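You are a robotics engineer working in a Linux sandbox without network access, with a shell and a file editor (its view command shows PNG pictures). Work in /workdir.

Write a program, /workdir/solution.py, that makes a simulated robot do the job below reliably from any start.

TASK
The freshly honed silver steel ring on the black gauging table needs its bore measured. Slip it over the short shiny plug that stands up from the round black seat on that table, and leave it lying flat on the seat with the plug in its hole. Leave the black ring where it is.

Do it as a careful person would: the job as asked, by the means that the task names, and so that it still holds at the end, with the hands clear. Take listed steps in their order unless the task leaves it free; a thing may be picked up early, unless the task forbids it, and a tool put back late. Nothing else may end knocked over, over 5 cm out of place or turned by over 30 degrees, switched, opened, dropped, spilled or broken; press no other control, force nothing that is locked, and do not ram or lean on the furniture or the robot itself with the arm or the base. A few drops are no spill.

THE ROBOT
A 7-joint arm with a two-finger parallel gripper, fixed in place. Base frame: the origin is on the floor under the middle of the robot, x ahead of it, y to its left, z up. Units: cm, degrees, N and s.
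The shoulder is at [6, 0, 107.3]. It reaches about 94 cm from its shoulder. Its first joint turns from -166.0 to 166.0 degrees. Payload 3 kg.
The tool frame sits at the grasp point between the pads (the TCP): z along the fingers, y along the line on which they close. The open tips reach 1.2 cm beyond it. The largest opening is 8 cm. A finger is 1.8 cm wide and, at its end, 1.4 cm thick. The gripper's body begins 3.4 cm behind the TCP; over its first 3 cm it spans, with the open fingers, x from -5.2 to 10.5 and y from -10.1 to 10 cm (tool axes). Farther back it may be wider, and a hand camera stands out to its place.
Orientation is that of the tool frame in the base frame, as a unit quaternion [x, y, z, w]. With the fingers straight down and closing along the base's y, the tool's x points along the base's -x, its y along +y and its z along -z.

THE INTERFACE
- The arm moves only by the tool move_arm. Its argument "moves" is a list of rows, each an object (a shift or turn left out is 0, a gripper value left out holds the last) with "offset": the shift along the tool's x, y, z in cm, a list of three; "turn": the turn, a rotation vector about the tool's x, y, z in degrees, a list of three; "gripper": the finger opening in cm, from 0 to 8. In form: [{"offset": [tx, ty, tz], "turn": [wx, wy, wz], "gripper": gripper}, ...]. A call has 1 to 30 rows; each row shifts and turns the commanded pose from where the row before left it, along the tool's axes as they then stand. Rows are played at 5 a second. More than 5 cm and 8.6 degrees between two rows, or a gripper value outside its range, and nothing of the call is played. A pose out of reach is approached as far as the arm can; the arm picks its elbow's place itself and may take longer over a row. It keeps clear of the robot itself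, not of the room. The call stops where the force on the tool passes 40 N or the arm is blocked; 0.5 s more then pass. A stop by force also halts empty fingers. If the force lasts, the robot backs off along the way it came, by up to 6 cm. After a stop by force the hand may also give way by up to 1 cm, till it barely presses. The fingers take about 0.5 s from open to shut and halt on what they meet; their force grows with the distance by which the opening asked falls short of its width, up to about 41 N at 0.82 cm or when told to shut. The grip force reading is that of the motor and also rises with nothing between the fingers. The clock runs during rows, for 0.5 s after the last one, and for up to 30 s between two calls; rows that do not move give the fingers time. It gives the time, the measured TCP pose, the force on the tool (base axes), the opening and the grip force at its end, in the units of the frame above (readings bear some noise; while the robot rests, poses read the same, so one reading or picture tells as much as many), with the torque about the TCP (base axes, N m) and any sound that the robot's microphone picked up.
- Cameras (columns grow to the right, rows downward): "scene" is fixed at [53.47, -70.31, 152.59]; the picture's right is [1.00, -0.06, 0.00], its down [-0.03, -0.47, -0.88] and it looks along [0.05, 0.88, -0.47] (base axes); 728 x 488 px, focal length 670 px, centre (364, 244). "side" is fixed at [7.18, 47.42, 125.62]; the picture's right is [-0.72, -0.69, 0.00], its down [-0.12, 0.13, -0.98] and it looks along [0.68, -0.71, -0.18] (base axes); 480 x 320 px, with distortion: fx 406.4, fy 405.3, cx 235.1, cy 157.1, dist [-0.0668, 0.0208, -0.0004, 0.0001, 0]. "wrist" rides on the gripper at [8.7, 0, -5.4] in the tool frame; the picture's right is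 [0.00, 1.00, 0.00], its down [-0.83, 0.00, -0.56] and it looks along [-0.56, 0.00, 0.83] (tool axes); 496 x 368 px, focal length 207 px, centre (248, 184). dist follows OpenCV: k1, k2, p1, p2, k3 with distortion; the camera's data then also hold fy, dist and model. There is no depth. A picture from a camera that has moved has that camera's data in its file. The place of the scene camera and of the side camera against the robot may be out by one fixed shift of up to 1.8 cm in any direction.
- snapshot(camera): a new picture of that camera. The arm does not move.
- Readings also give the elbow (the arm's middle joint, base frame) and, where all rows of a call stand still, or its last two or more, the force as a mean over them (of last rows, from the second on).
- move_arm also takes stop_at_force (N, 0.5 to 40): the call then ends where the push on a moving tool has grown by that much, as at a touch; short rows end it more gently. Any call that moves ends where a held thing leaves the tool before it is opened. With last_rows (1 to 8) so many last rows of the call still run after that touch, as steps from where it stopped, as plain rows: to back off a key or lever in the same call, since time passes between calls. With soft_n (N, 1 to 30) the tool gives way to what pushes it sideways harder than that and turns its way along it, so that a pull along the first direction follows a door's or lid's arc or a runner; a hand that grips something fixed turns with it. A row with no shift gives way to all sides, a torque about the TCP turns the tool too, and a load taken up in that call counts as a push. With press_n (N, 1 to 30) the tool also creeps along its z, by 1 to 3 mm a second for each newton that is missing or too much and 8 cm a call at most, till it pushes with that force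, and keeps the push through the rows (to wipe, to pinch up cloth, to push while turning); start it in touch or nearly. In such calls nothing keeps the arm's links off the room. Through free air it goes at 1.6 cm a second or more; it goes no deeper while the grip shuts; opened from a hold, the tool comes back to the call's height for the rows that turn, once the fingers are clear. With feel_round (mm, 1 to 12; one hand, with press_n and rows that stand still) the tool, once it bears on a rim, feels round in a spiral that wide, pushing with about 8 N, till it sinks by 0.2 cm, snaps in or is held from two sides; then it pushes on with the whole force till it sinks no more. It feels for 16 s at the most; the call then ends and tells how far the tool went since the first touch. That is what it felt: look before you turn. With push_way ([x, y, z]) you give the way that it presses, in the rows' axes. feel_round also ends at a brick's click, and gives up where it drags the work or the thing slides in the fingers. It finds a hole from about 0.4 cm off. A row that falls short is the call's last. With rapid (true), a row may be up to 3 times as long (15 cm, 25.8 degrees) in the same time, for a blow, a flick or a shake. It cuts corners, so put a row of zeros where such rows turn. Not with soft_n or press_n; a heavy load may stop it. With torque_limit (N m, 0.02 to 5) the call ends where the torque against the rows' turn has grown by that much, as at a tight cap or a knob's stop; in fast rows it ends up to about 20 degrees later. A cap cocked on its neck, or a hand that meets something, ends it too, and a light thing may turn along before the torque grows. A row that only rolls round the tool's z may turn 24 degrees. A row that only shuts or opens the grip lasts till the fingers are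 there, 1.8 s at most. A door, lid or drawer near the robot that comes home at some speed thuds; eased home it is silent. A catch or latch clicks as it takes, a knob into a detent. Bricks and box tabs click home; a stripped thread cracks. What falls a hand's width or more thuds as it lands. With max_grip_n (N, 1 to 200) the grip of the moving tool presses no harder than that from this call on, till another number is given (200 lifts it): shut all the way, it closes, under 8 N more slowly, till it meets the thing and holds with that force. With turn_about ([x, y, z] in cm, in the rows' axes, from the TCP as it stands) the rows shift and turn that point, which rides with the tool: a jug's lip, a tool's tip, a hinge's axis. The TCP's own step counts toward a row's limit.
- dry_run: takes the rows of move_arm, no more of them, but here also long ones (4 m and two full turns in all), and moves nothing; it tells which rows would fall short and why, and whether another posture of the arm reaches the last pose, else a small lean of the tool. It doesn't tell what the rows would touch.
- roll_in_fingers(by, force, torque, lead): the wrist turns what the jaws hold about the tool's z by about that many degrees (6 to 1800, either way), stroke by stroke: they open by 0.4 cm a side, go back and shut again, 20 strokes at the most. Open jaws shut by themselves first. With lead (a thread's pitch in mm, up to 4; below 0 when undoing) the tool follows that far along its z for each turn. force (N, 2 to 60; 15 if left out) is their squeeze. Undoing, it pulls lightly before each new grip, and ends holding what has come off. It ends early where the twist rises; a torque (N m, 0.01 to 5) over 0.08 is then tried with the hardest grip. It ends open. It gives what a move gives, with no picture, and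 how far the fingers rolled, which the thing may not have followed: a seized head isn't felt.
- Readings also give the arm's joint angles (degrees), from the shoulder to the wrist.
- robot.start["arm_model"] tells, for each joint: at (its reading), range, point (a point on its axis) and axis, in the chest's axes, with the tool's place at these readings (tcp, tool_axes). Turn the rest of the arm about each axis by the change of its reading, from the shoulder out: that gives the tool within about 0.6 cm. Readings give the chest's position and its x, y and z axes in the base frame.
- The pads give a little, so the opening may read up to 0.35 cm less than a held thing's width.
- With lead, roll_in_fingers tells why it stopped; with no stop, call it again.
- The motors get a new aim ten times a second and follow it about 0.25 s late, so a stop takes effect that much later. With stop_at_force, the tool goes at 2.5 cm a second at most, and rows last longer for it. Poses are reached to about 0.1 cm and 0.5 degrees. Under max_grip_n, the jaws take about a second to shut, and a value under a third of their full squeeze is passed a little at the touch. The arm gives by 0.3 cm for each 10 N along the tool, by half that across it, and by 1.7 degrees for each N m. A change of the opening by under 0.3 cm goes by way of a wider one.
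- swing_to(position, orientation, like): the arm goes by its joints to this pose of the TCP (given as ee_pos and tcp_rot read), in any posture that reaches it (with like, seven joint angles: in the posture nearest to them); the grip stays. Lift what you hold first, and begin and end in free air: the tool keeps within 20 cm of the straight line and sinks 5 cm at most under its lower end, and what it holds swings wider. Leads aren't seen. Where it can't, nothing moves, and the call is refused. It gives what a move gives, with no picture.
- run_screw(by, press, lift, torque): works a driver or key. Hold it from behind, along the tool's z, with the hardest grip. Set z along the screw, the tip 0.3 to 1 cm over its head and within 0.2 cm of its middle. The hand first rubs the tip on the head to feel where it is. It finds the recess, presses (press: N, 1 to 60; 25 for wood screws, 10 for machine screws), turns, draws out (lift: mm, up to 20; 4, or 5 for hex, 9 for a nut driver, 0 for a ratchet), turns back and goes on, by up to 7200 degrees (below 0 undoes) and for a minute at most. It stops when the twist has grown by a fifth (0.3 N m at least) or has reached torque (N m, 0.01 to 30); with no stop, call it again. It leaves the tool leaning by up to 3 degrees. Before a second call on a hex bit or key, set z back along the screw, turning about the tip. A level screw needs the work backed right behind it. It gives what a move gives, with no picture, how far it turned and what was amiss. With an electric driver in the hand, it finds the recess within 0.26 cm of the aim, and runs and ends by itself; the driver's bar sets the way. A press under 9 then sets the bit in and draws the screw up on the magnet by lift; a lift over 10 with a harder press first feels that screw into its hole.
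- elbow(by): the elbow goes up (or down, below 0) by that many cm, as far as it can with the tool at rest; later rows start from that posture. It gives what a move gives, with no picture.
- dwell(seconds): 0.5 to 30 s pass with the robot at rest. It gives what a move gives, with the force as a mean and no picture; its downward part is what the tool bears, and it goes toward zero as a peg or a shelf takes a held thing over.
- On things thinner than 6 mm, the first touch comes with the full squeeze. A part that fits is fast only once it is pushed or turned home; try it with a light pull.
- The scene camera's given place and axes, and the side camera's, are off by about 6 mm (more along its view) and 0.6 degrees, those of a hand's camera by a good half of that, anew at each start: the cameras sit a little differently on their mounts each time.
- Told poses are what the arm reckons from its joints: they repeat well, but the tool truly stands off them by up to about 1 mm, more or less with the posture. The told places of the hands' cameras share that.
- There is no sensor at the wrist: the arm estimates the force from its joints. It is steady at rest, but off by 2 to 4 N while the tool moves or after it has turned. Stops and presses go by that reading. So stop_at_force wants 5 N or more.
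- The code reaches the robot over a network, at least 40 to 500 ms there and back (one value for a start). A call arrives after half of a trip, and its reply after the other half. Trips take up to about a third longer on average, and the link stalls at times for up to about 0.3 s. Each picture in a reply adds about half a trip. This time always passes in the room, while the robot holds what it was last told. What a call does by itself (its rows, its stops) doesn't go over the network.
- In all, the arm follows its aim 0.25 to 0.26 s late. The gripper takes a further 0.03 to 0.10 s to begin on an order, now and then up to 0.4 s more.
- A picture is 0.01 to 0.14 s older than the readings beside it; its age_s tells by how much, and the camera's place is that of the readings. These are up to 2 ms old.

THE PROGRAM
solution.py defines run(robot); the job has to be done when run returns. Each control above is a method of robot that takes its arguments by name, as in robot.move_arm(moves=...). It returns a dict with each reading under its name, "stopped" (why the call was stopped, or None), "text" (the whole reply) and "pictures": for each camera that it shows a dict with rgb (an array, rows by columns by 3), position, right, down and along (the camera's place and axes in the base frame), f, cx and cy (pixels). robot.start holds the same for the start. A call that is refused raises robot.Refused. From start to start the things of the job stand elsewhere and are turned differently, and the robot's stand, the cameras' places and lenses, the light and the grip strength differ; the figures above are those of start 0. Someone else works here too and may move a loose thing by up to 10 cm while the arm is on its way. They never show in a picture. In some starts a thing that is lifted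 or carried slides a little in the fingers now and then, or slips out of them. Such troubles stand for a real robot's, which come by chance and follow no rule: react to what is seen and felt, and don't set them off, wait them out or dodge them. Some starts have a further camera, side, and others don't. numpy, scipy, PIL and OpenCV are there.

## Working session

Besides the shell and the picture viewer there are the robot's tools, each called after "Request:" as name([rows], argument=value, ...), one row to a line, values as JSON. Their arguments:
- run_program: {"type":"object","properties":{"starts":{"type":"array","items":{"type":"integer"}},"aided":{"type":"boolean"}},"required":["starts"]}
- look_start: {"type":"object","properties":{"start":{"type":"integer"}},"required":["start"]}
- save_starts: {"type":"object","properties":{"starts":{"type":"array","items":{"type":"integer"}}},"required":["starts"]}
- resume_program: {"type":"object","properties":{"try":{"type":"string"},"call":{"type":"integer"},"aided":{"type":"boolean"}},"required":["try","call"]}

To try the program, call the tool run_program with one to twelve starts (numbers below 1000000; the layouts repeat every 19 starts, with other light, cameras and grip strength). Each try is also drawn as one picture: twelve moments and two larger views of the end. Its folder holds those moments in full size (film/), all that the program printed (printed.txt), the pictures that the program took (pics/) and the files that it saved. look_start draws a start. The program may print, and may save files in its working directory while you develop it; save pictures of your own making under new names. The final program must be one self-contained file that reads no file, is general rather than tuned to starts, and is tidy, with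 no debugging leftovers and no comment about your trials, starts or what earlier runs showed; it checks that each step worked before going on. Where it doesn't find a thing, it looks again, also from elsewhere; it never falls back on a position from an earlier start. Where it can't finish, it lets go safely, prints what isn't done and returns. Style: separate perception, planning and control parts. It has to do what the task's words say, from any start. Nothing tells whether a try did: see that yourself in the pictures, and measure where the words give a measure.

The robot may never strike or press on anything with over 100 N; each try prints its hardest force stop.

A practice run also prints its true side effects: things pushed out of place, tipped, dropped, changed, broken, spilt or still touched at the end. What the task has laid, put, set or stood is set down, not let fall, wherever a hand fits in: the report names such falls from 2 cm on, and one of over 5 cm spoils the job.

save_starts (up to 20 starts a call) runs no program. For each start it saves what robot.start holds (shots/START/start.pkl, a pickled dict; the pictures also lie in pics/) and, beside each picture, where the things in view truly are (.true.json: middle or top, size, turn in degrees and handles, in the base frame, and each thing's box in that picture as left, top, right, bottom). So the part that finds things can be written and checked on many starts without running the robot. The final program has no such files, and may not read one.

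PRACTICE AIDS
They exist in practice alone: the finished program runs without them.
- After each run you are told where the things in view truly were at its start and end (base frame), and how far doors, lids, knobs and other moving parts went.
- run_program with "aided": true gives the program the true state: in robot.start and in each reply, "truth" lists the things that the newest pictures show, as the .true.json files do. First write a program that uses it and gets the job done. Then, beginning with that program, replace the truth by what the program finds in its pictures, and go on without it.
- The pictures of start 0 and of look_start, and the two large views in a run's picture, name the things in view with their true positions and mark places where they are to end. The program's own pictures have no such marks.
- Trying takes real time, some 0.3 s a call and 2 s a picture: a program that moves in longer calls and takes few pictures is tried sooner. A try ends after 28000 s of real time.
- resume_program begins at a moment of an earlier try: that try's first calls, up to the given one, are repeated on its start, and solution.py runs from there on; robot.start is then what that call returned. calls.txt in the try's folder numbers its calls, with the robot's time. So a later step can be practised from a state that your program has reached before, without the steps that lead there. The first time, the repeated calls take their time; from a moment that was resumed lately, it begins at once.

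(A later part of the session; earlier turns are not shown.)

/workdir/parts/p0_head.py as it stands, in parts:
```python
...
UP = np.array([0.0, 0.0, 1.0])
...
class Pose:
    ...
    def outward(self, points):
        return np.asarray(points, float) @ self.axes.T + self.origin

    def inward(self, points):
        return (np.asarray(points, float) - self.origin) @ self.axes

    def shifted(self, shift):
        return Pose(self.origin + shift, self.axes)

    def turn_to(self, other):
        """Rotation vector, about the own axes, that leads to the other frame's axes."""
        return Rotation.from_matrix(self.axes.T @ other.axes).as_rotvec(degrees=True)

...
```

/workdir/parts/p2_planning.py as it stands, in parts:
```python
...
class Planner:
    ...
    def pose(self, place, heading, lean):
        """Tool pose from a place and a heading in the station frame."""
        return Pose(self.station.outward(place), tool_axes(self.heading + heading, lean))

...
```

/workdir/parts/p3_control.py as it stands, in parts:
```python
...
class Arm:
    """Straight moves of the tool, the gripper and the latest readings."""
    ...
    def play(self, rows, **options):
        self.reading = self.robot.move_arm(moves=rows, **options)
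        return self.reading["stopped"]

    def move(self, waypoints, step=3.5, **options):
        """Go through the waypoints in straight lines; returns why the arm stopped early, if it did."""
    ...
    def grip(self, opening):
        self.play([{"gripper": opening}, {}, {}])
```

View /tmp/a.png

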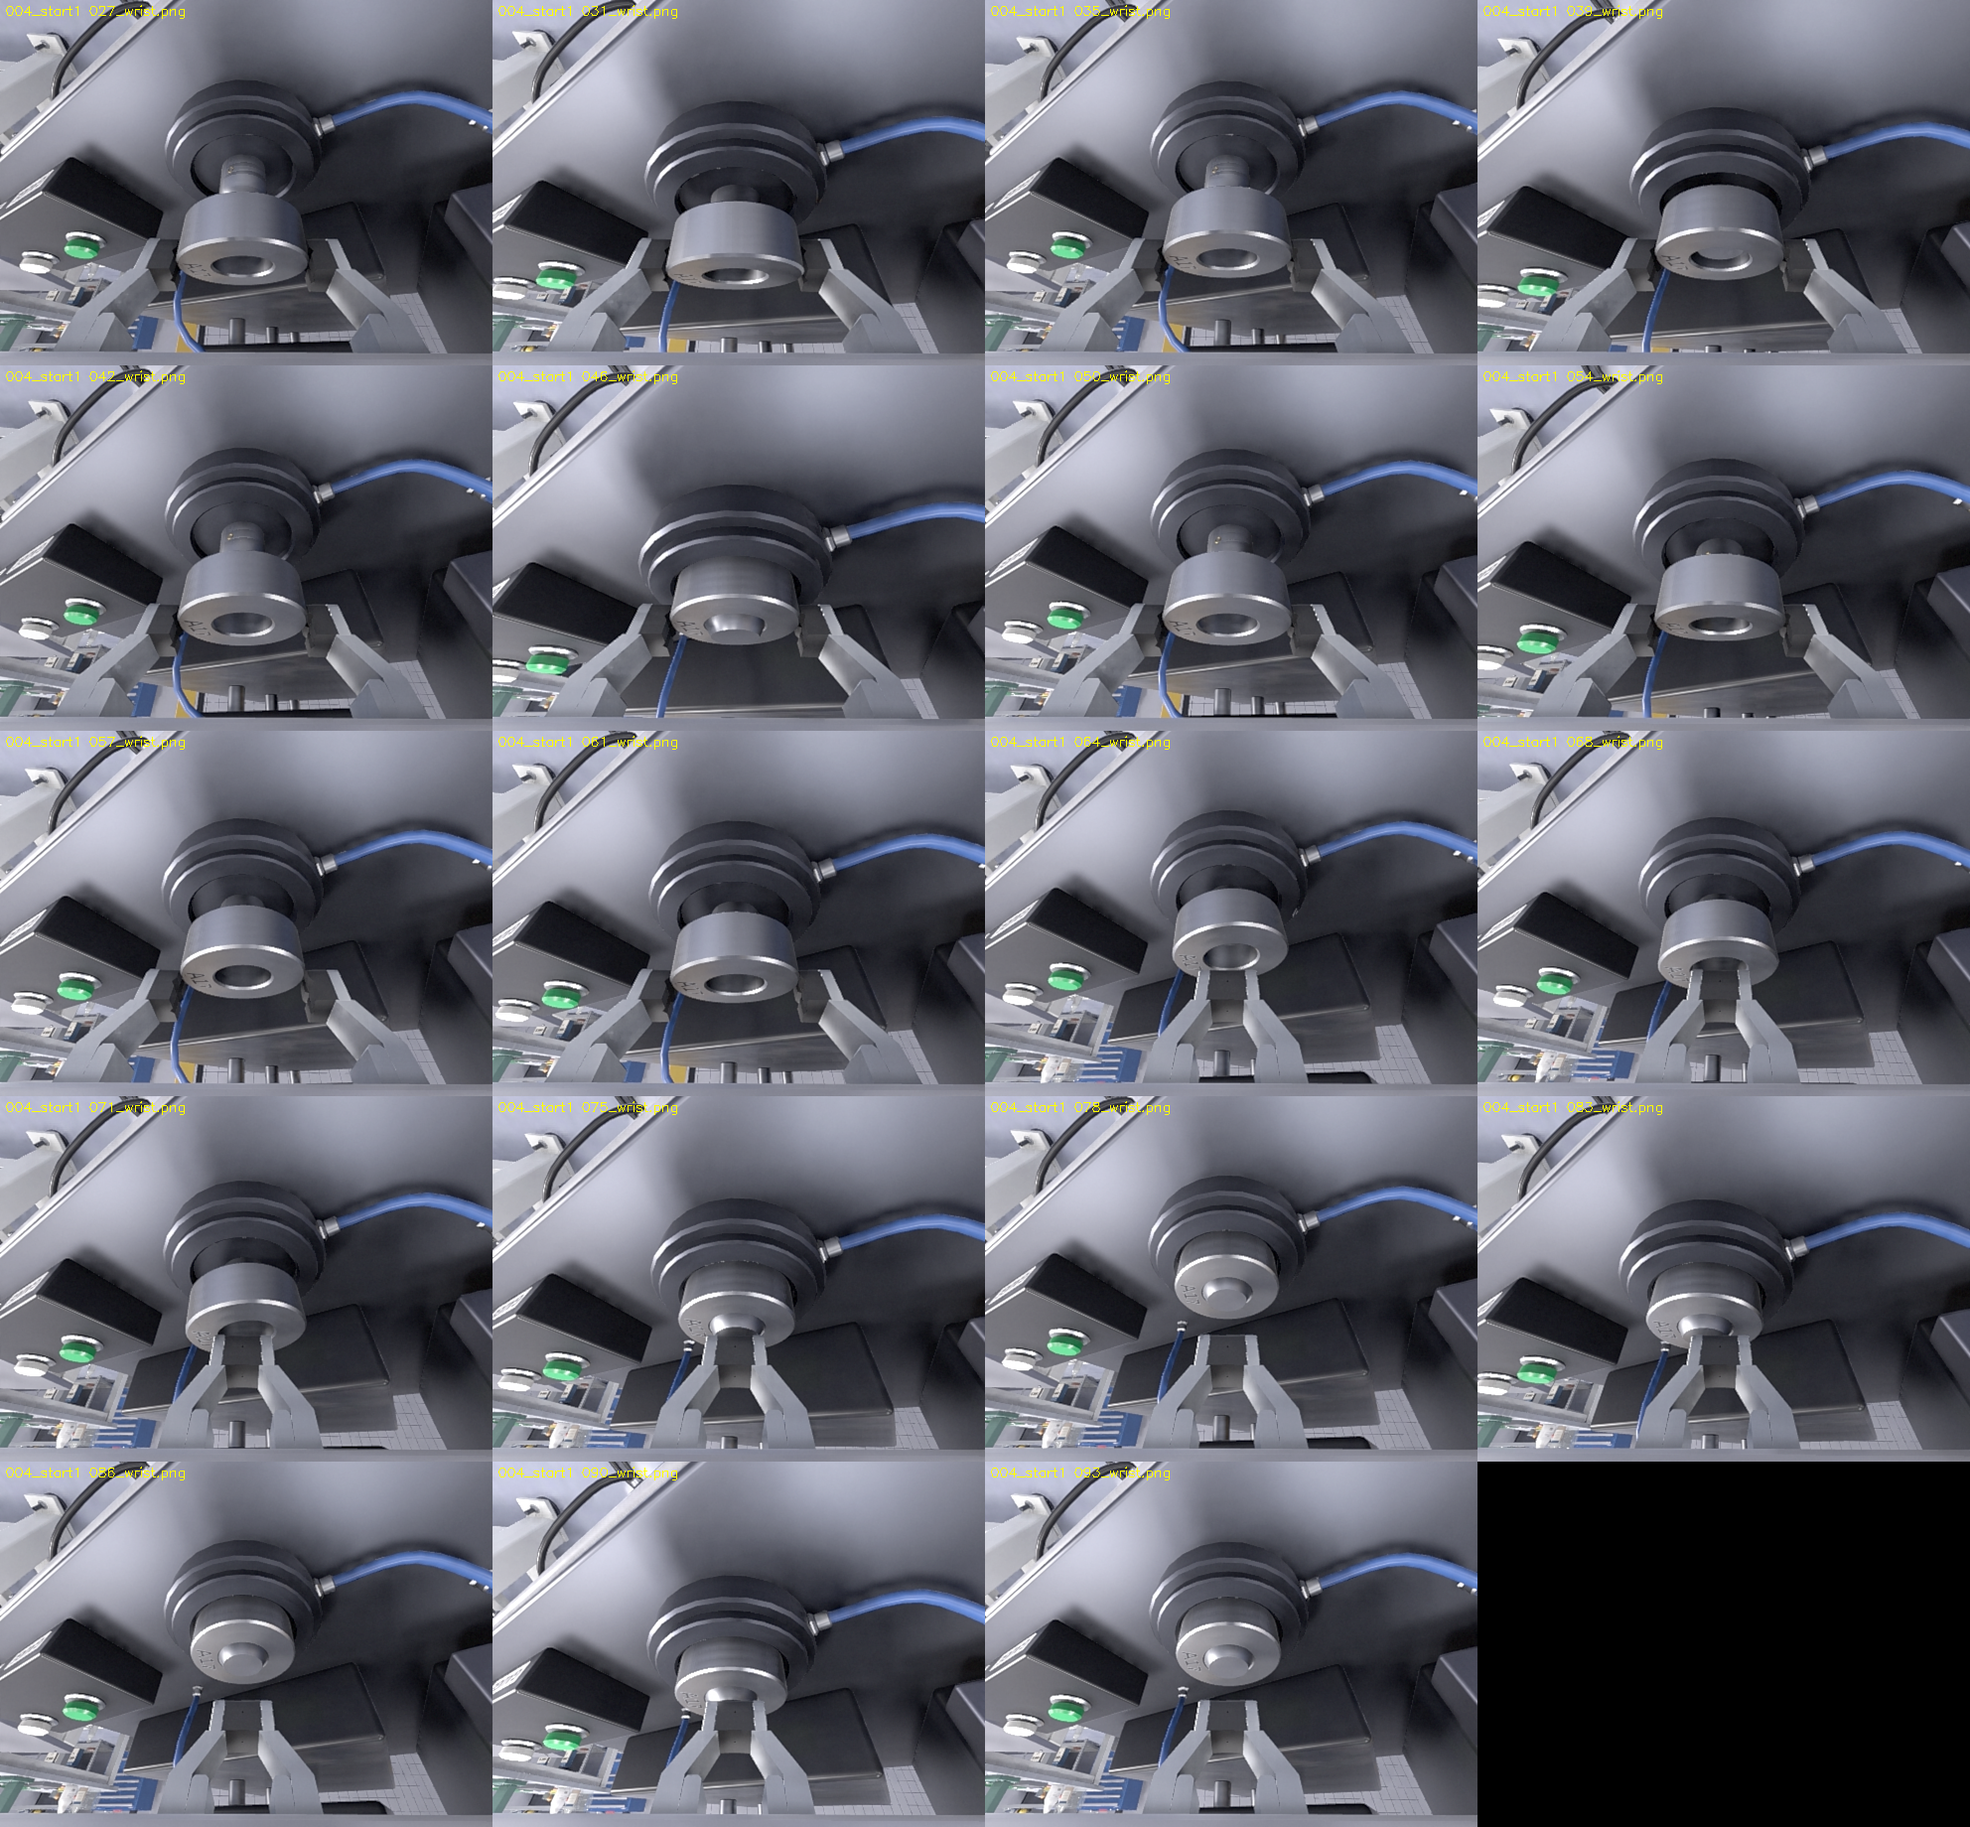

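```bash
cd /workdir/parts; cat > dbg_ins.py <<'E'
def run(robot):
    arm=Arm(robot)
    def tr():
        r=robot.snapshot(camera='wrist');return {t['name']:t for t in r['truth']}
    T=tr();n=T['air gauge nest'];top=np.array(n['top'])
    hov=arm.pose;c=hov.inward(T['honed ring']['centre'])
    hov=hov.shifted(top+UP*5.1-hov.outward(c));seat=hov.shifted(-UP*4.0)
    def say(tag,st,look=False):
        r=arm.reading;t=tr()['honed ring'] if look else None
        print(tag,'t',r['time'],(st or '')[:60],'| d',(arm.pose.outward(c)-top-UP*1.1).round(2),hov.turn_to(arm.pose).round(1),'F',r['ft_force'],*(('ring',(np.array(t['centre'])-top).round(1),t['tilt']) if t else ()))
    def reset():
        arm.aim=arm.pose;arm.grip(7.5);t=tr()['honed ring']
        if t['centre'][2]>top[2]+1.3:
            print('   STUCK',t['centre'],t['tilt']);arm.move([hov.shifted(UP*.3)]);arm.grip(0);arm.move([hov.shifted(-UP*1.3)],step=.3,stop_at_force=25);arm.move([hov]);arm.grip(7.5)
            t=tr()['honed ring'];print('   now',t['centre'],t['tilt'])
            if t['centre'][2]>top[2]+1.3: raise SystemExit
        arm.move([seat]);arm.move([seat.shifted(seat.origin-arm.pose.origin)]);arm.grip(0);arm.move([hov],step=.4);say(' reset',None,True)
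    first=True
    for name,off in PLAN:
        if not first: reset()
        first=False
        h=hov.shifted(np.array([*off,-.9]));arm.move([h]);down=(-UP@h.axes);say(f'{name} {off}',None)
        for k in range(3):
            if name=='wiggle':
                a=np.arange(25)*np.pi/3;r=.12*np.minimum(1,np.minimum(np.arange(25),24-np.arange(25))/3)
                P=np.stack([r*np.cos(a),r*np.sin(a),0*a],1)@h.axes
                st=arm.play([{'offset':d.tolist()} for d in np.diff(P,axis=0)],press_n=6,push_way=down.tolist())
            if name=='twist':
                st=arm.play([{'turn':(down*s*3).tolist()} for s in [1,1,-1,-1,-1,-1,1,1]*3],press_n=6,push_way=down.tolist(),turn_about=c.tolist())
            if name=='feel': st=arm.play([{}]*5,press_n=10,push_way=down.tolist(),feel_round=2)
            done=(arm.pose.outward(c)-top)[2]<1.3
            say('    ',st,not done)
            if name=='feel': print(arm.reading['text'].split('\n')[13:])
            if done: break
    arm.grip(8)
PLAN=[(n,o) for o in[(.15,0),(0,.15),(-.22,0)] for n in('twist','wiggle','feel')]
E
cat p0_head.py p2_planning.py p3_control.py dbg_ins.py > ../solution.py
```

```text
(no output)
```

Request:
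resume_program(try="003_start1", call=21, aided=true)

```text
start 1: the program ran to its end; ended at 82 s after 27 calls; force stops 0; side effects: none; picture: runs/005_start1/film.png
truly, at the start (base frame, cm): honed ring middle [74.5, 5.7, 96.6], turned 0.0 degrees; air gauge nest top [81.1, 1.4, 97.5], turned 0.0 degrees
truly, at the end (base frame, cm): honed ring middle [81.3, 1.4, 100.7], turned -2.0 degrees; air gauge nest top [81.1, 1.4, 97.5], turned 0.0 degrees; gauge button middle [86.0, -12.8, 99.9], slid to -0.0 (shut 0.0, open 0.4); master ring middle [70.5, 16.2, 96.6], turned 0.0 degrees; zero button middle [89.0, -20.2, 99.9], slid to -0.0 (shut 0.0, open 0.4); gauge air valve middle [70.2, -3.0, 76.6], turned to 0.0 degrees (shut 0.0, open 90.0)
truly, parts that move: gauge button slides from 0 (shut) to 4 (open) mm: -0 at the start, -0 to -0 on the way, -0 at the end; zero button slides from 0 (shut) to 4 (open) mm: -0 at the start, -0 to -0 on the way, -0 at the end; gauge air valve turns from 0 (shut) to 90 (open) degrees: 0 at the start, 0 to 0 on the way, 0 at the end
twist (0.15, 0) t 29.5  | d [0.12 0.   3.15] [-0.1  0.   0. ] F [0.7, -1.3, -2.3]
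     t 35.1  | d [ 0.05 -0.02  1.49] [ 0.2 -0.1  0.2] F [-1.0, -0.4, -1.3] ring [0.  0.  2.5] 0
     t 41.1  | d [0.08 0.01 0.03] [ 0.1 -0.2 -0.1] F [-1.6, -1.4, 4.7]
 reset t 51.0  | d [0.04 0.01 3.73] [0.  0.1 0.2] F [-0.1, -1.6, -4.0] ring [0.1 0.  4.9] 0
wiggle (0.15, 0) t 52.6  | d [ 0.15 -0.1   2.91] [0.  0.1 0.2] F [-0.5, -1.2, -4.0]
     t 58.2  | d [ 0.18 -0.05  2.07] [ 0.  -0.1  0.2] F [0.4, -0.3, 3.1] ring [0.2 0.  3.2] 6
     t 64.3  | d [ 0.18 -0.05  2.06] [-0.1 -0.1  0.2] F [0.9, -0.1, 3.1] ring [0.2 0.  3.2] 6
     t 70.3  | d [ 0.18 -0.05  2.06] [-0.1 -0.1  0.2] F [0.6, -0.3, 2.9] ring [0.2 0.  3.2] 6
   STUCK [81.3, 1.4, 100.7] 6
   now [81.3, 1.4, 100.7] 6
```

```bash
cd /workdir; cut -c1-230 runs/005_start1/printed.txt
```

```text
twist (0.15, 0) t 29.5  | d [0.12 0.   3.15] [-0.1  0.   0. ] F [0.7, -1.3, -2.3]
     t 35.1  | d [ 0.05 -0.02  1.49] [ 0.2 -0.1  0.2] F [-1.0, -0.4, -1.3] ring [0.  0.  2.5] 0
     t 41.1  | d [0.08 0.01 0.03] [ 0.1 -0.2 -0.1] F [-1.6, -1.4, 4.7]
 reset t 51.0  | d [0.04 0.01 3.73] [0.  0.1 0.2] F [-0.1, -1.6, -4.0] ring [0.1 0.  4.9] 0
wiggle (0.15, 0) t 52.6  | d [ 0.15 -0.1   2.91] [0.  0.1 0.2] F [-0.5, -1.2, -4.0]
     t 58.2  | d [ 0.18 -0.05  2.07] [ 0.  -0.1  0.2] F [0.4, -0.3, 3.1] ring [0.2 0.  3.2] 6
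     t 64.3  | d [ 0.18 -0.05  2.06] [-0.1 -0.1  0.2] F [0.9, -0.1, 3.1] ring [0.2 0.  3.2] 6
     t 70.3  | d [ 0.18 -0.05  2.06] [-0.1 -0.1  0.2] F [0.6, -0.3, 2.9] ring [0.2 0.  3.2] 6
   STUCK [81.3, 1.4, 100.7] 6
   now [81.3, 1.4, 100.7] 6
```

```bash
cd /workdir; ls; ls parts dev runs; cat parts/p0_head.py; cat parts/p2_planning.py; cat parts/p3_control.py
```

```text
dev
parts
pics
runs
shots
solution.py
start0
dev:
boxes.py
common.py
crop.py
hand.py
mont.py
ortho.py
prof.py
tplan.py
tri.py
tri2.py
wire.py
z.py

parts:
dbg_aided.py
dbg_ins.py
p0_head.py
p2_planning.py
p3_control.py

runs:
002_start0
002_start3
002_start4
003_start1
003_start14
003_start3
004_start1
005_start1
"""Slip the honed silver ring over the plug of the air gauge and leave it on the seat.

Lengths are in cm, angles in degrees. The station frame has its origin on the
table top under the plug, u into the table, v to the left along its front edge.
"""
from dataclasses import dataclass, replace

import cv2
import numpy as np
from scipy.ndimage import map_coordinates, maximum_filter
from scipy.optimize import least_squares
from scipy.spatial.transform import Rotation

# ----------------------------------------------------------------------------
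# Dimensions of the parts and of the gauging station
# ----------------------------------------------------------------------------

UP = np.array([0.0, 0.0, 1.0])
TABLE_HEIGHT = 95.5     # nominal; only seeds the search, the hand camera measures it
RING_RADIUS, BORE_RADIUS, RING_HEIGHT = 3.0, 1.4, 2.2
SEAT_RADIUS, SEAT_FLOOR, SEAT_RIM = 5.0, 2.0, 2.7
PLUG_RADIUS, PLUG_TOP = 1.36, 5.0
GREEN_BUTTON = np.array([-0.8, -15.0, 4.9])
YELLOW_SENSOR = np.array([-3.2, 20.3, 18.3])
TABLE_FRONT = -8.3

# Fixed parts of the station as boxes: u, v and z ranges.
FIXTURES = np.array([
    [6.0, 60, 0.5, 18, 19.3, 24],       # overhanging plate
    [9.5, 60, -23, 6, 0, 7.5],          # lower step
    [16, 60, -19, 5, 0, 16],            # upper step
    [8.8, 13, 12, 25.5, 0, 7.7],        # valve block
    [12, 60, 11, 60, 0, 20],            # machine body
    [-5.0, 3.2, -27, -11, 0, 3.8],      # button box
    [-2.3, 0.7, -24.5, -13.5, 0, 5.3],  # buttons
    [-4.8, -1.5, 18.8, 22, 15.8, 21],   # sensor
    [-4.5, -1.5, 20, 33, 17, 25],       # its arm and cable
    [-4.6, -1.6, 30.5, 33.6, 0, 21.5],  # post
    [-6.0, 0.0, 29, 35, 0, 0.6],        # its foot
    [5.4, 18, -10.2, -8.8, 0, 13],      # hoses at the back
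    [6.0, 13, 26.5, 28.3, 0, 12],
])
# The hose that feeds the seat, as a line of points.
HOSE = np.array([[-0.7, 5.2, 1.5], [-0.7, 6.5, 1.7], [-0.5, 8.0, 1.9], [-0.1, 9.5, 2.2], [0.7, 11.0, 2.7],
                 [1.8, 12.3, 3.1], [2.9, 13.4, 3.3], [4.0, 14.0, 2.3], [4.4, 14.1, 0.8]])


class Unfinished(Exception):
    """The job cannot be carried on; the message says why."""


def unit(vector):
    return vector / np.linalg.norm(vector, axis=-1, keepdims=True)


def turn_about(axis, degrees):
    return Rotation.from_rotvec(np.asarray(axis, float) * degrees, degrees=True).as_matrix()


def angle_between(a, b):
    return float(np.degrees(np.arccos(np.clip(unit(a) @ unit(b), -1, 1))))


def turn_onto(a, b):
    """The shortest rotation that takes direction a to direction b."""
    return turn_about(unit(np.cross(a, b) + 1e-12), angle_between(a, b))


def bearing(vector):
    return float(np.degrees(np.arctan2(vector[1], vector[0])))


@dataclass(frozen=True, eq=False)
class Pose:
    """A frame: its origin and its axes (columns), in the frame above it."""
    origin: np.ndarray
    axes: np.ndarray

    def outward(self, points):
        return np.asarray(points, float) @ self.axes.T + self.origin

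    def inward(self, points):
        return (np.asarray(points, float) - self.origin) @ self.axes

    def shifted(self, shift):
        return Pose(self.origin + shift, self.axes)

    def turn_to(self, other):
        """Rotation vector, about the own axes, that leads to the other frame's axes."""
        return Rotation.from_matrix(self.axes.T @ other.axes).as_rotvec(degrees=True)

    def towards(self, other, share):
        return Pose(self.origin + share * (other.origin - self.origin),
                    self.axes @ turn_about(self.turn_to(other), share))


@dataclass(frozen=True, eq=False)
class Part:
    """A round part: its reference point (a ring's middle, the seat's foot) and its axis."""
    centre: np.ndarray
    axis: np.ndarray

    @property
    def tilt(self):
        return angle_between(self.axis, UP)

    def inside(self, frame):
        return Part(frame.inward(self.centre), self.axis @ frame.axes)

    def outside(self, frame):
        return Part(frame.outward(self.centre), frame.axes @ self.axis)


def circle(part, radius, height, angles, towards=(1.0, 0.0, 0.0)):
    """Points and tangents of a circle round a part's axis; angle 0 lies on the side of `towards`."""
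    second = unit(np.cross(part.axis, towards) + 1e-9)
    first = np.cross(second, part.axis)
    cos, sin = np.cos(np.radians(angles))[:, None], np.sin(np.radians(angles))[:, None]
    return part.centre + height * part.axis + radius * (cos * first + sin * second), cos * second - sin * first


# ----------------------------------------------------------------------------
# Planning
# ----------------------------------------------------------------------------

SHOULDER = np.array([6.0, 0.0, 107.3])
WRIST_REACH = 70.3          # shoulder to wrist, with the elbow still bent
FINGERS_DOWN = np.diag([-1.0, 1.0, -1.0])
OPEN = 8.0
PAD_DEPTH = 0.6             # from the TCP to the middle of the pads' contact
TIP_GAP = 0.8               # finger tips above the ring's underside, to clear the seat's rim
CARRY_GAP = 1.0             # ring's underside above the plug while it is carried
APPROACH = 2.2              # the straight last stretch down to a grasp
GOOD_ROOM = 1.8
USUAL_HEADING = -20         # of the hand in the station frame: about straight out from the robot


def tool_axes(heading, lean):
    """Fingers down, then tipped by `lean` to point along `heading`."""
    return turn_about(UP, heading) @ turn_about([0, -1, 0], lean) @ FINGERS_DOWN


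def wrist_frame(pose):
    """Centre of the wrist, its axis and the way to the elbow, for the elbow-up posture."""
    outwards = unit((pose.origin - SHOULDER) * [1, 1, 0])
    elbow = SHOULDER + 22 * outwards + 24 * UP
    along = pose.axes[:, 2]
    on_axis = pose.origin - 20.7 * along
    back = elbow - on_axis
    back = unit(back - (back @ along) * along)
    centre = on_axis + 8.8 * back
    return centre, np.cross(along, back), unit(elbow - centre)


def reach_left(pose):
    return WRIST_REACH - np.linalg.norm(wrist_frame(pose)[0] - SHOULDER)


def finger_spheres(opening):
    """The fingers as spheres in the tool frame: x, y, z, radius."""
    spheres = [(x, opening / 2 + y, z, 0.3) for x in (-0.6, 0.0, 0.6)
               for y, z in ((0.3, 0.9), (1.1, 0.9), (0.3, 0.0), (1.1, 0.0), (1.2, -1.0), (1.8, -2.0), (2.3, -3.0))]
    return np.array(spheres + [(x, -y, z, r) for x, y, z, r in spheres])


HAND_SPHERES = np.array(
    [(0, y, -5.5, 2.1) for y in np.arange(-8, 8.1, 1.6)]            # palm
    + [(0, y, -7.2, 2.9) for y in np.arange(-7.4, 7.5, 1.85)]
    + [(0, y, -11.2, 1.5) for y in (4.5, 5.8, 7.1, 8.4)]            # cable plug
    + [(-3.6, y, z, 1.7) for y in (-1.5, 1.5) for z in (-5.5, -8)]  # box on the palm
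    + [(8.7, 0, -5.4, 2.3), (6.3, 0, -8, 1.2), (4.2, 0, -10.5, 1.2)]  # camera and bracket
    + [(0, 0, z, 4.7) for z in (-12.5, -15.5, -18.5, -21.5, -25)]   # last joint
    + [(0, -6.5, -13, 3.2)])


def body_spheres(pose):
    """Hand, wrist and forearm as spheres in the base frame."""
    centre, left, to_elbow = wrist_frame(pose)
    arm = [(centre, 5.5), (centre + 4 * left, 5.2), (centre + 8 * left, 5.2),
           (centre + 7.5 * left + 7 * to_elbow, 4.5), (centre + 5 * left + 14 * to_elbow, 4.5),
           (centre + 22 * to_elbow, 6.0)]
    points = np.vstack([pose.outward(HAND_SPHERES[:, :3]), [point for point, _ in arm]])
    return points, np.r_[HAND_SPHERES[:, 3], [radius for _, radius in arm]]


def box_distance(points, boxes):
    low, high = boxes[:, 0::2], boxes[:, 1::2]
    beyond = np.maximum(low - points[:, None], points[:, None] - high)
    return (np.linalg.norm(np.maximum(beyond, 0), axis=2) + np.minimum(beyond.max(2), 0)).min(1)


def cylinder_distance(points, centre, axis, radius, height):
    offset = points - centre
    axial = offset @ axis
    beyond = np.stack([np.linalg.norm(offset - np.outer(axial, axis), axis=1) - radius,
                       np.abs(axial) - height / 2], 1)
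    return np.linalg.norm(np.maximum(beyond, 0), axis=1) + np.minimum(beyond.max(1), 0)


def held_spheres(held):
    """The lower edge of a held ring as spheres in the tool frame."""
    points, _ = circle(held, RING_RADIUS - 0.2, 0.2 - RING_HEIGHT / 2, np.arange(0, 360, 20))
    return np.c_[points, np.full(len(points), 0.2)]


def path_length(path):
    return sum(np.linalg.norm(b.origin - a.origin) + 0.5 for a, b in zip(path, path[1:]))


def poses_along(path):
    """Poses at most 1 cm and 5 degrees apart along straight lines through the waypoints."""
    poses = [path[0]]
    for a, b in zip(path, path[1:]):
        steps = 1 + int(max(np.linalg.norm(b.origin - a.origin), np.linalg.norm(a.turn_to(b)) / 5))
        poses += [a.towards(b, k / steps) for k in range(1, steps + 1)]
    return poses


class Planner:
    """Chooses poses and routes that keep the arm off the station and the rings."""

    def __init__(self, station, rings=()):
        self.station = station
        self.rings = list(rings)
        self.heading = bearing(station.axes[:, 0])

    def pose(self, place, heading, lean):
        """Tool pose from a place and a heading in the station frame."""
        return Pose(self.station.outward(place), tool_axes(self.heading + heading, lean))

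    def _distance(self, points):
        local = self.station.inward(points)
        distances = [box_distance(local, FIXTURES),
                     cylinder_distance(local, UP * SEAT_RIM / 2, UP, SEAT_RADIUS, SEAT_RIM),
                     cylinder_distance(local, UP * PLUG_TOP / 2, UP, PLUG_RADIUS, PLUG_TOP)]
        distances += [cylinder_distance(points, ring.centre, ring.axis, RING_RADIUS, RING_HEIGHT)
                      for ring in self.rings]
        return np.min(distances, axis=0)

    def _hose_distance(self, points):
        return np.linalg.norm(self.station.inward(points)[:, None] - HOSE, axis=2).min(1) - 0.35

    def finger_clearance(self, poses, held=None):
        """Room round the fingers and what they hold, for each pose. The hose yields, so it counts for less."""
        spheres = finger_spheres(OPEN) if held is None else np.vstack([finger_spheres(2 * RING_RADIUS),
                                                                       held_spheres(held)])
        points = np.vstack([pose.outward(spheres[:, :3]) for pose in poses])
        radii = np.tile(spheres[:, 3], len(poses))
        clearance = np.minimum(self._distance(points) - radii, 0.45 + 0.5 * (self._hose_distance(points) - radii))
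        return clearance.reshape(len(poses), -1).min(1)

    def body_clearance(self, poses):
        points, radii = (np.concatenate(part) for part in zip(*map(body_spheres, poses)))
        table = box_distance(self.station.inward(points), np.array([[TABLE_FRONT, 60, -31, 62, -90, 0]]))
        clearance = np.min([self._distance(points), self._hose_distance(points), table], axis=0) - radii
        return clearance.reshape(len(poses), -1).min(1)

    def room(self, poses, held=None):
        """Clearance for each pose. The fingers' place is known best, so they need half as much."""
        return np.minimum(2 * self.finger_clearance(poses, held), self.body_clearance(poses))

    def route(self, start, goal, held=None):
        """Waypoints of a short and roomy way to the goal. A held ring stays over the table."""
        if held is None:
            leaving = arriving = [(0, 0, 3), (0, 0, 7), (0, -5, 0), (0, -5, 3), (0, -10, 4), (-7, 0, 0), (-7, 0, 3),
                                  (-7, -5, 2), (-14, 0, 2), (-22, 0, 2)]
        else:
            rise = (goal.origin - start.origin)[2]
            leaving = [(0, 0, rise), (0, 0, rise / 2), (0, -3, rise / 2), (0, -3, rise), (0, -6, 1), (0, -10, 1)]
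            arriving = [(0, 0, 1), (-1, 4, 0)]
        firsts = [[]] + [[start.shifted(self.station.axes @ shift)] for shift in leaving]
        lasts = [[]] + [[goal.shifted(self.station.axes @ shift)] for shift in arriving]
        paths = sorted(([start] + first + last + [goal] for first in firsts for last in lasts), key=path_length)
        best, least_cost, least_room = None, np.inf, 0
        for path in paths:
            if path_length(path) >= least_cost:
                break
            room = self.room(poses_along(path), held)
            cost = path_length(path) + 10 * np.sum(np.maximum(GOOD_ROOM - room, 0) ** 2)
            if cost < least_cost:
                best, least_cost, least_room = path, cost, room.min()
        if least_room < min(0.2, self.room([start, goal], held).min() - 0.2):
            raise Unfinished("there is no clear way for the hand")
        return best[1:]

    def viewpoint(self, place, heading, lean):
        """The asked pose, drawn back from the table until it is clear and within reach."""
        pose = self.pose(place, heading, lean)
        for _ in range(30):
            if reach_left(pose) > 0 and self.room([pose])[0] > GOOD_ROOM:
                break
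            pose = pose.shifted(-self.station.axes[:, 0])
        return pose

    @staticmethod
    def grasp_pose(ring, axes):
        """Tool pose that pinches the ring's upper part across its middle."""
        slant = np.radians(angle_between(axes[:, 2], -ring.axis))
        tips = 1.2 * np.cos(slant) + 0.9 * np.sin(slant)
        height = TIP_GAP + tips - PAD_DEPTH * np.cos(slant) - RING_HEIGHT / 2
        return Pose(ring.centre + height * ring.axis - PAD_DEPTH * axes[:, 2], axes)

    def over_plug(self, held, axes, gap):
        """Tool pose that brings the held ring's underside `gap` above the top of the plug."""
        return Pose(self.station.outward(UP * (PLUG_TOP + gap + RING_HEIGHT / 2)) - axes @ held.centre, axes)

    def placing(self, held, near):
        """Tool axes that hold the ring level over the plug, turned for room and reach; and that room."""
        level = turn_onto(near @ held.axis, UP) @ near
        rated = []
        for turn in np.arange(-70, 71, 10):
            axes = turn_about(UP, turn) @ level
            high, low = (self.over_plug(held, axes, gap) for gap in (CARRY_GAP, SEAT_FLOOR - PLUG_TOP))
            room = min(*self.body_clearance([high, low]), 1 + reach_left(high))
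            rated.append((min(room, GOOD_ROOM) - abs(turn) / 100, room, axes))
        _, room, axes = max(rated, key=lambda entry: entry[0])
        return axes, room

    def grasp(self, ring):
        """The best grasp of the ring that also lets it be put on the plug; and its room."""
        level_ring = Part(self.station.origin, UP)
        rated = []
        for lean in (10, 15, 20, 25, 30, 35):
            sample = self.grasp_pose(level_ring, tool_axes(self.heading + USUAL_HEADING, lean))
            _, placing = self.placing(level_ring.inside(sample), sample.axes)
            for heading in np.arange(-80, 61, 5):
                pose = self.grasp_pose(ring, turn_onto(UP, ring.axis) @ tool_axes(self.heading + heading, lean))
                above = pose.shifted(ring.axis * APPROACH)
                room = min(*self.room([pose, pose.towards(above, 0.5), above]), 1 + reach_left(above), placing)
                merit = min(room, GOOD_ROOM) - abs(heading - USUAL_HEADING) / 100 - abs(lean - 15) / 20
                rated.append((merit, room, pose))
        _, room, pose = max(rated, key=lambda entry: entry[0])
        return pose, room


# ----------------------------------------------------------------------------
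# Control
# ----------------------------------------------------------------------------

class Arm:
    """Straight moves of the tool, the gripper and the latest readings."""

    def __init__(self, robot):
        self.robot = robot
        self.reading = robot.start
        self.aim = self.pose

    @property
    def pose(self):
        return Pose(np.array(self.reading["ee_pos"], float), Rotation.from_quat(self.reading["tcp_rot"]).as_matrix())

    @property
    def opening(self):
        return self.reading["opening"]

    @property
    def force(self):
        return np.array(self.reading["ft_force"], float)

    def play(self, rows, **options):
        self.reading = self.robot.move_arm(moves=rows, **options)
        return self.reading["stopped"]

    def move(self, waypoints, step=3.5, **options):
        """Go through the waypoints in straight lines; returns why the arm stopped early, if it did."""
        rows, here = [], self.aim
        for goal in waypoints:
            turn = here.turn_to(goal)
            count = 1 + int(max(np.linalg.norm(goal.origin - here.origin) / step, np.linalg.norm(turn) / (2 * step)))
            for k in range(count):
                offset = (goal.origin - here.origin) @ here.towards(goal, k / count).axes / count
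                rows.append({"offset": offset.tolist(), "turn": (turn / count).tolist()})
            here = goal
        rows.append({})
        for first in range(0, len(rows), 30):
            stopped = self.play(rows[first:first + 30], **options)
            if stopped:
                self.aim = self.pose
                return stopped
        self.aim = here
        return None

    def grip(self, opening):
        self.play([{"gripper": opening}, {}, {}])
```

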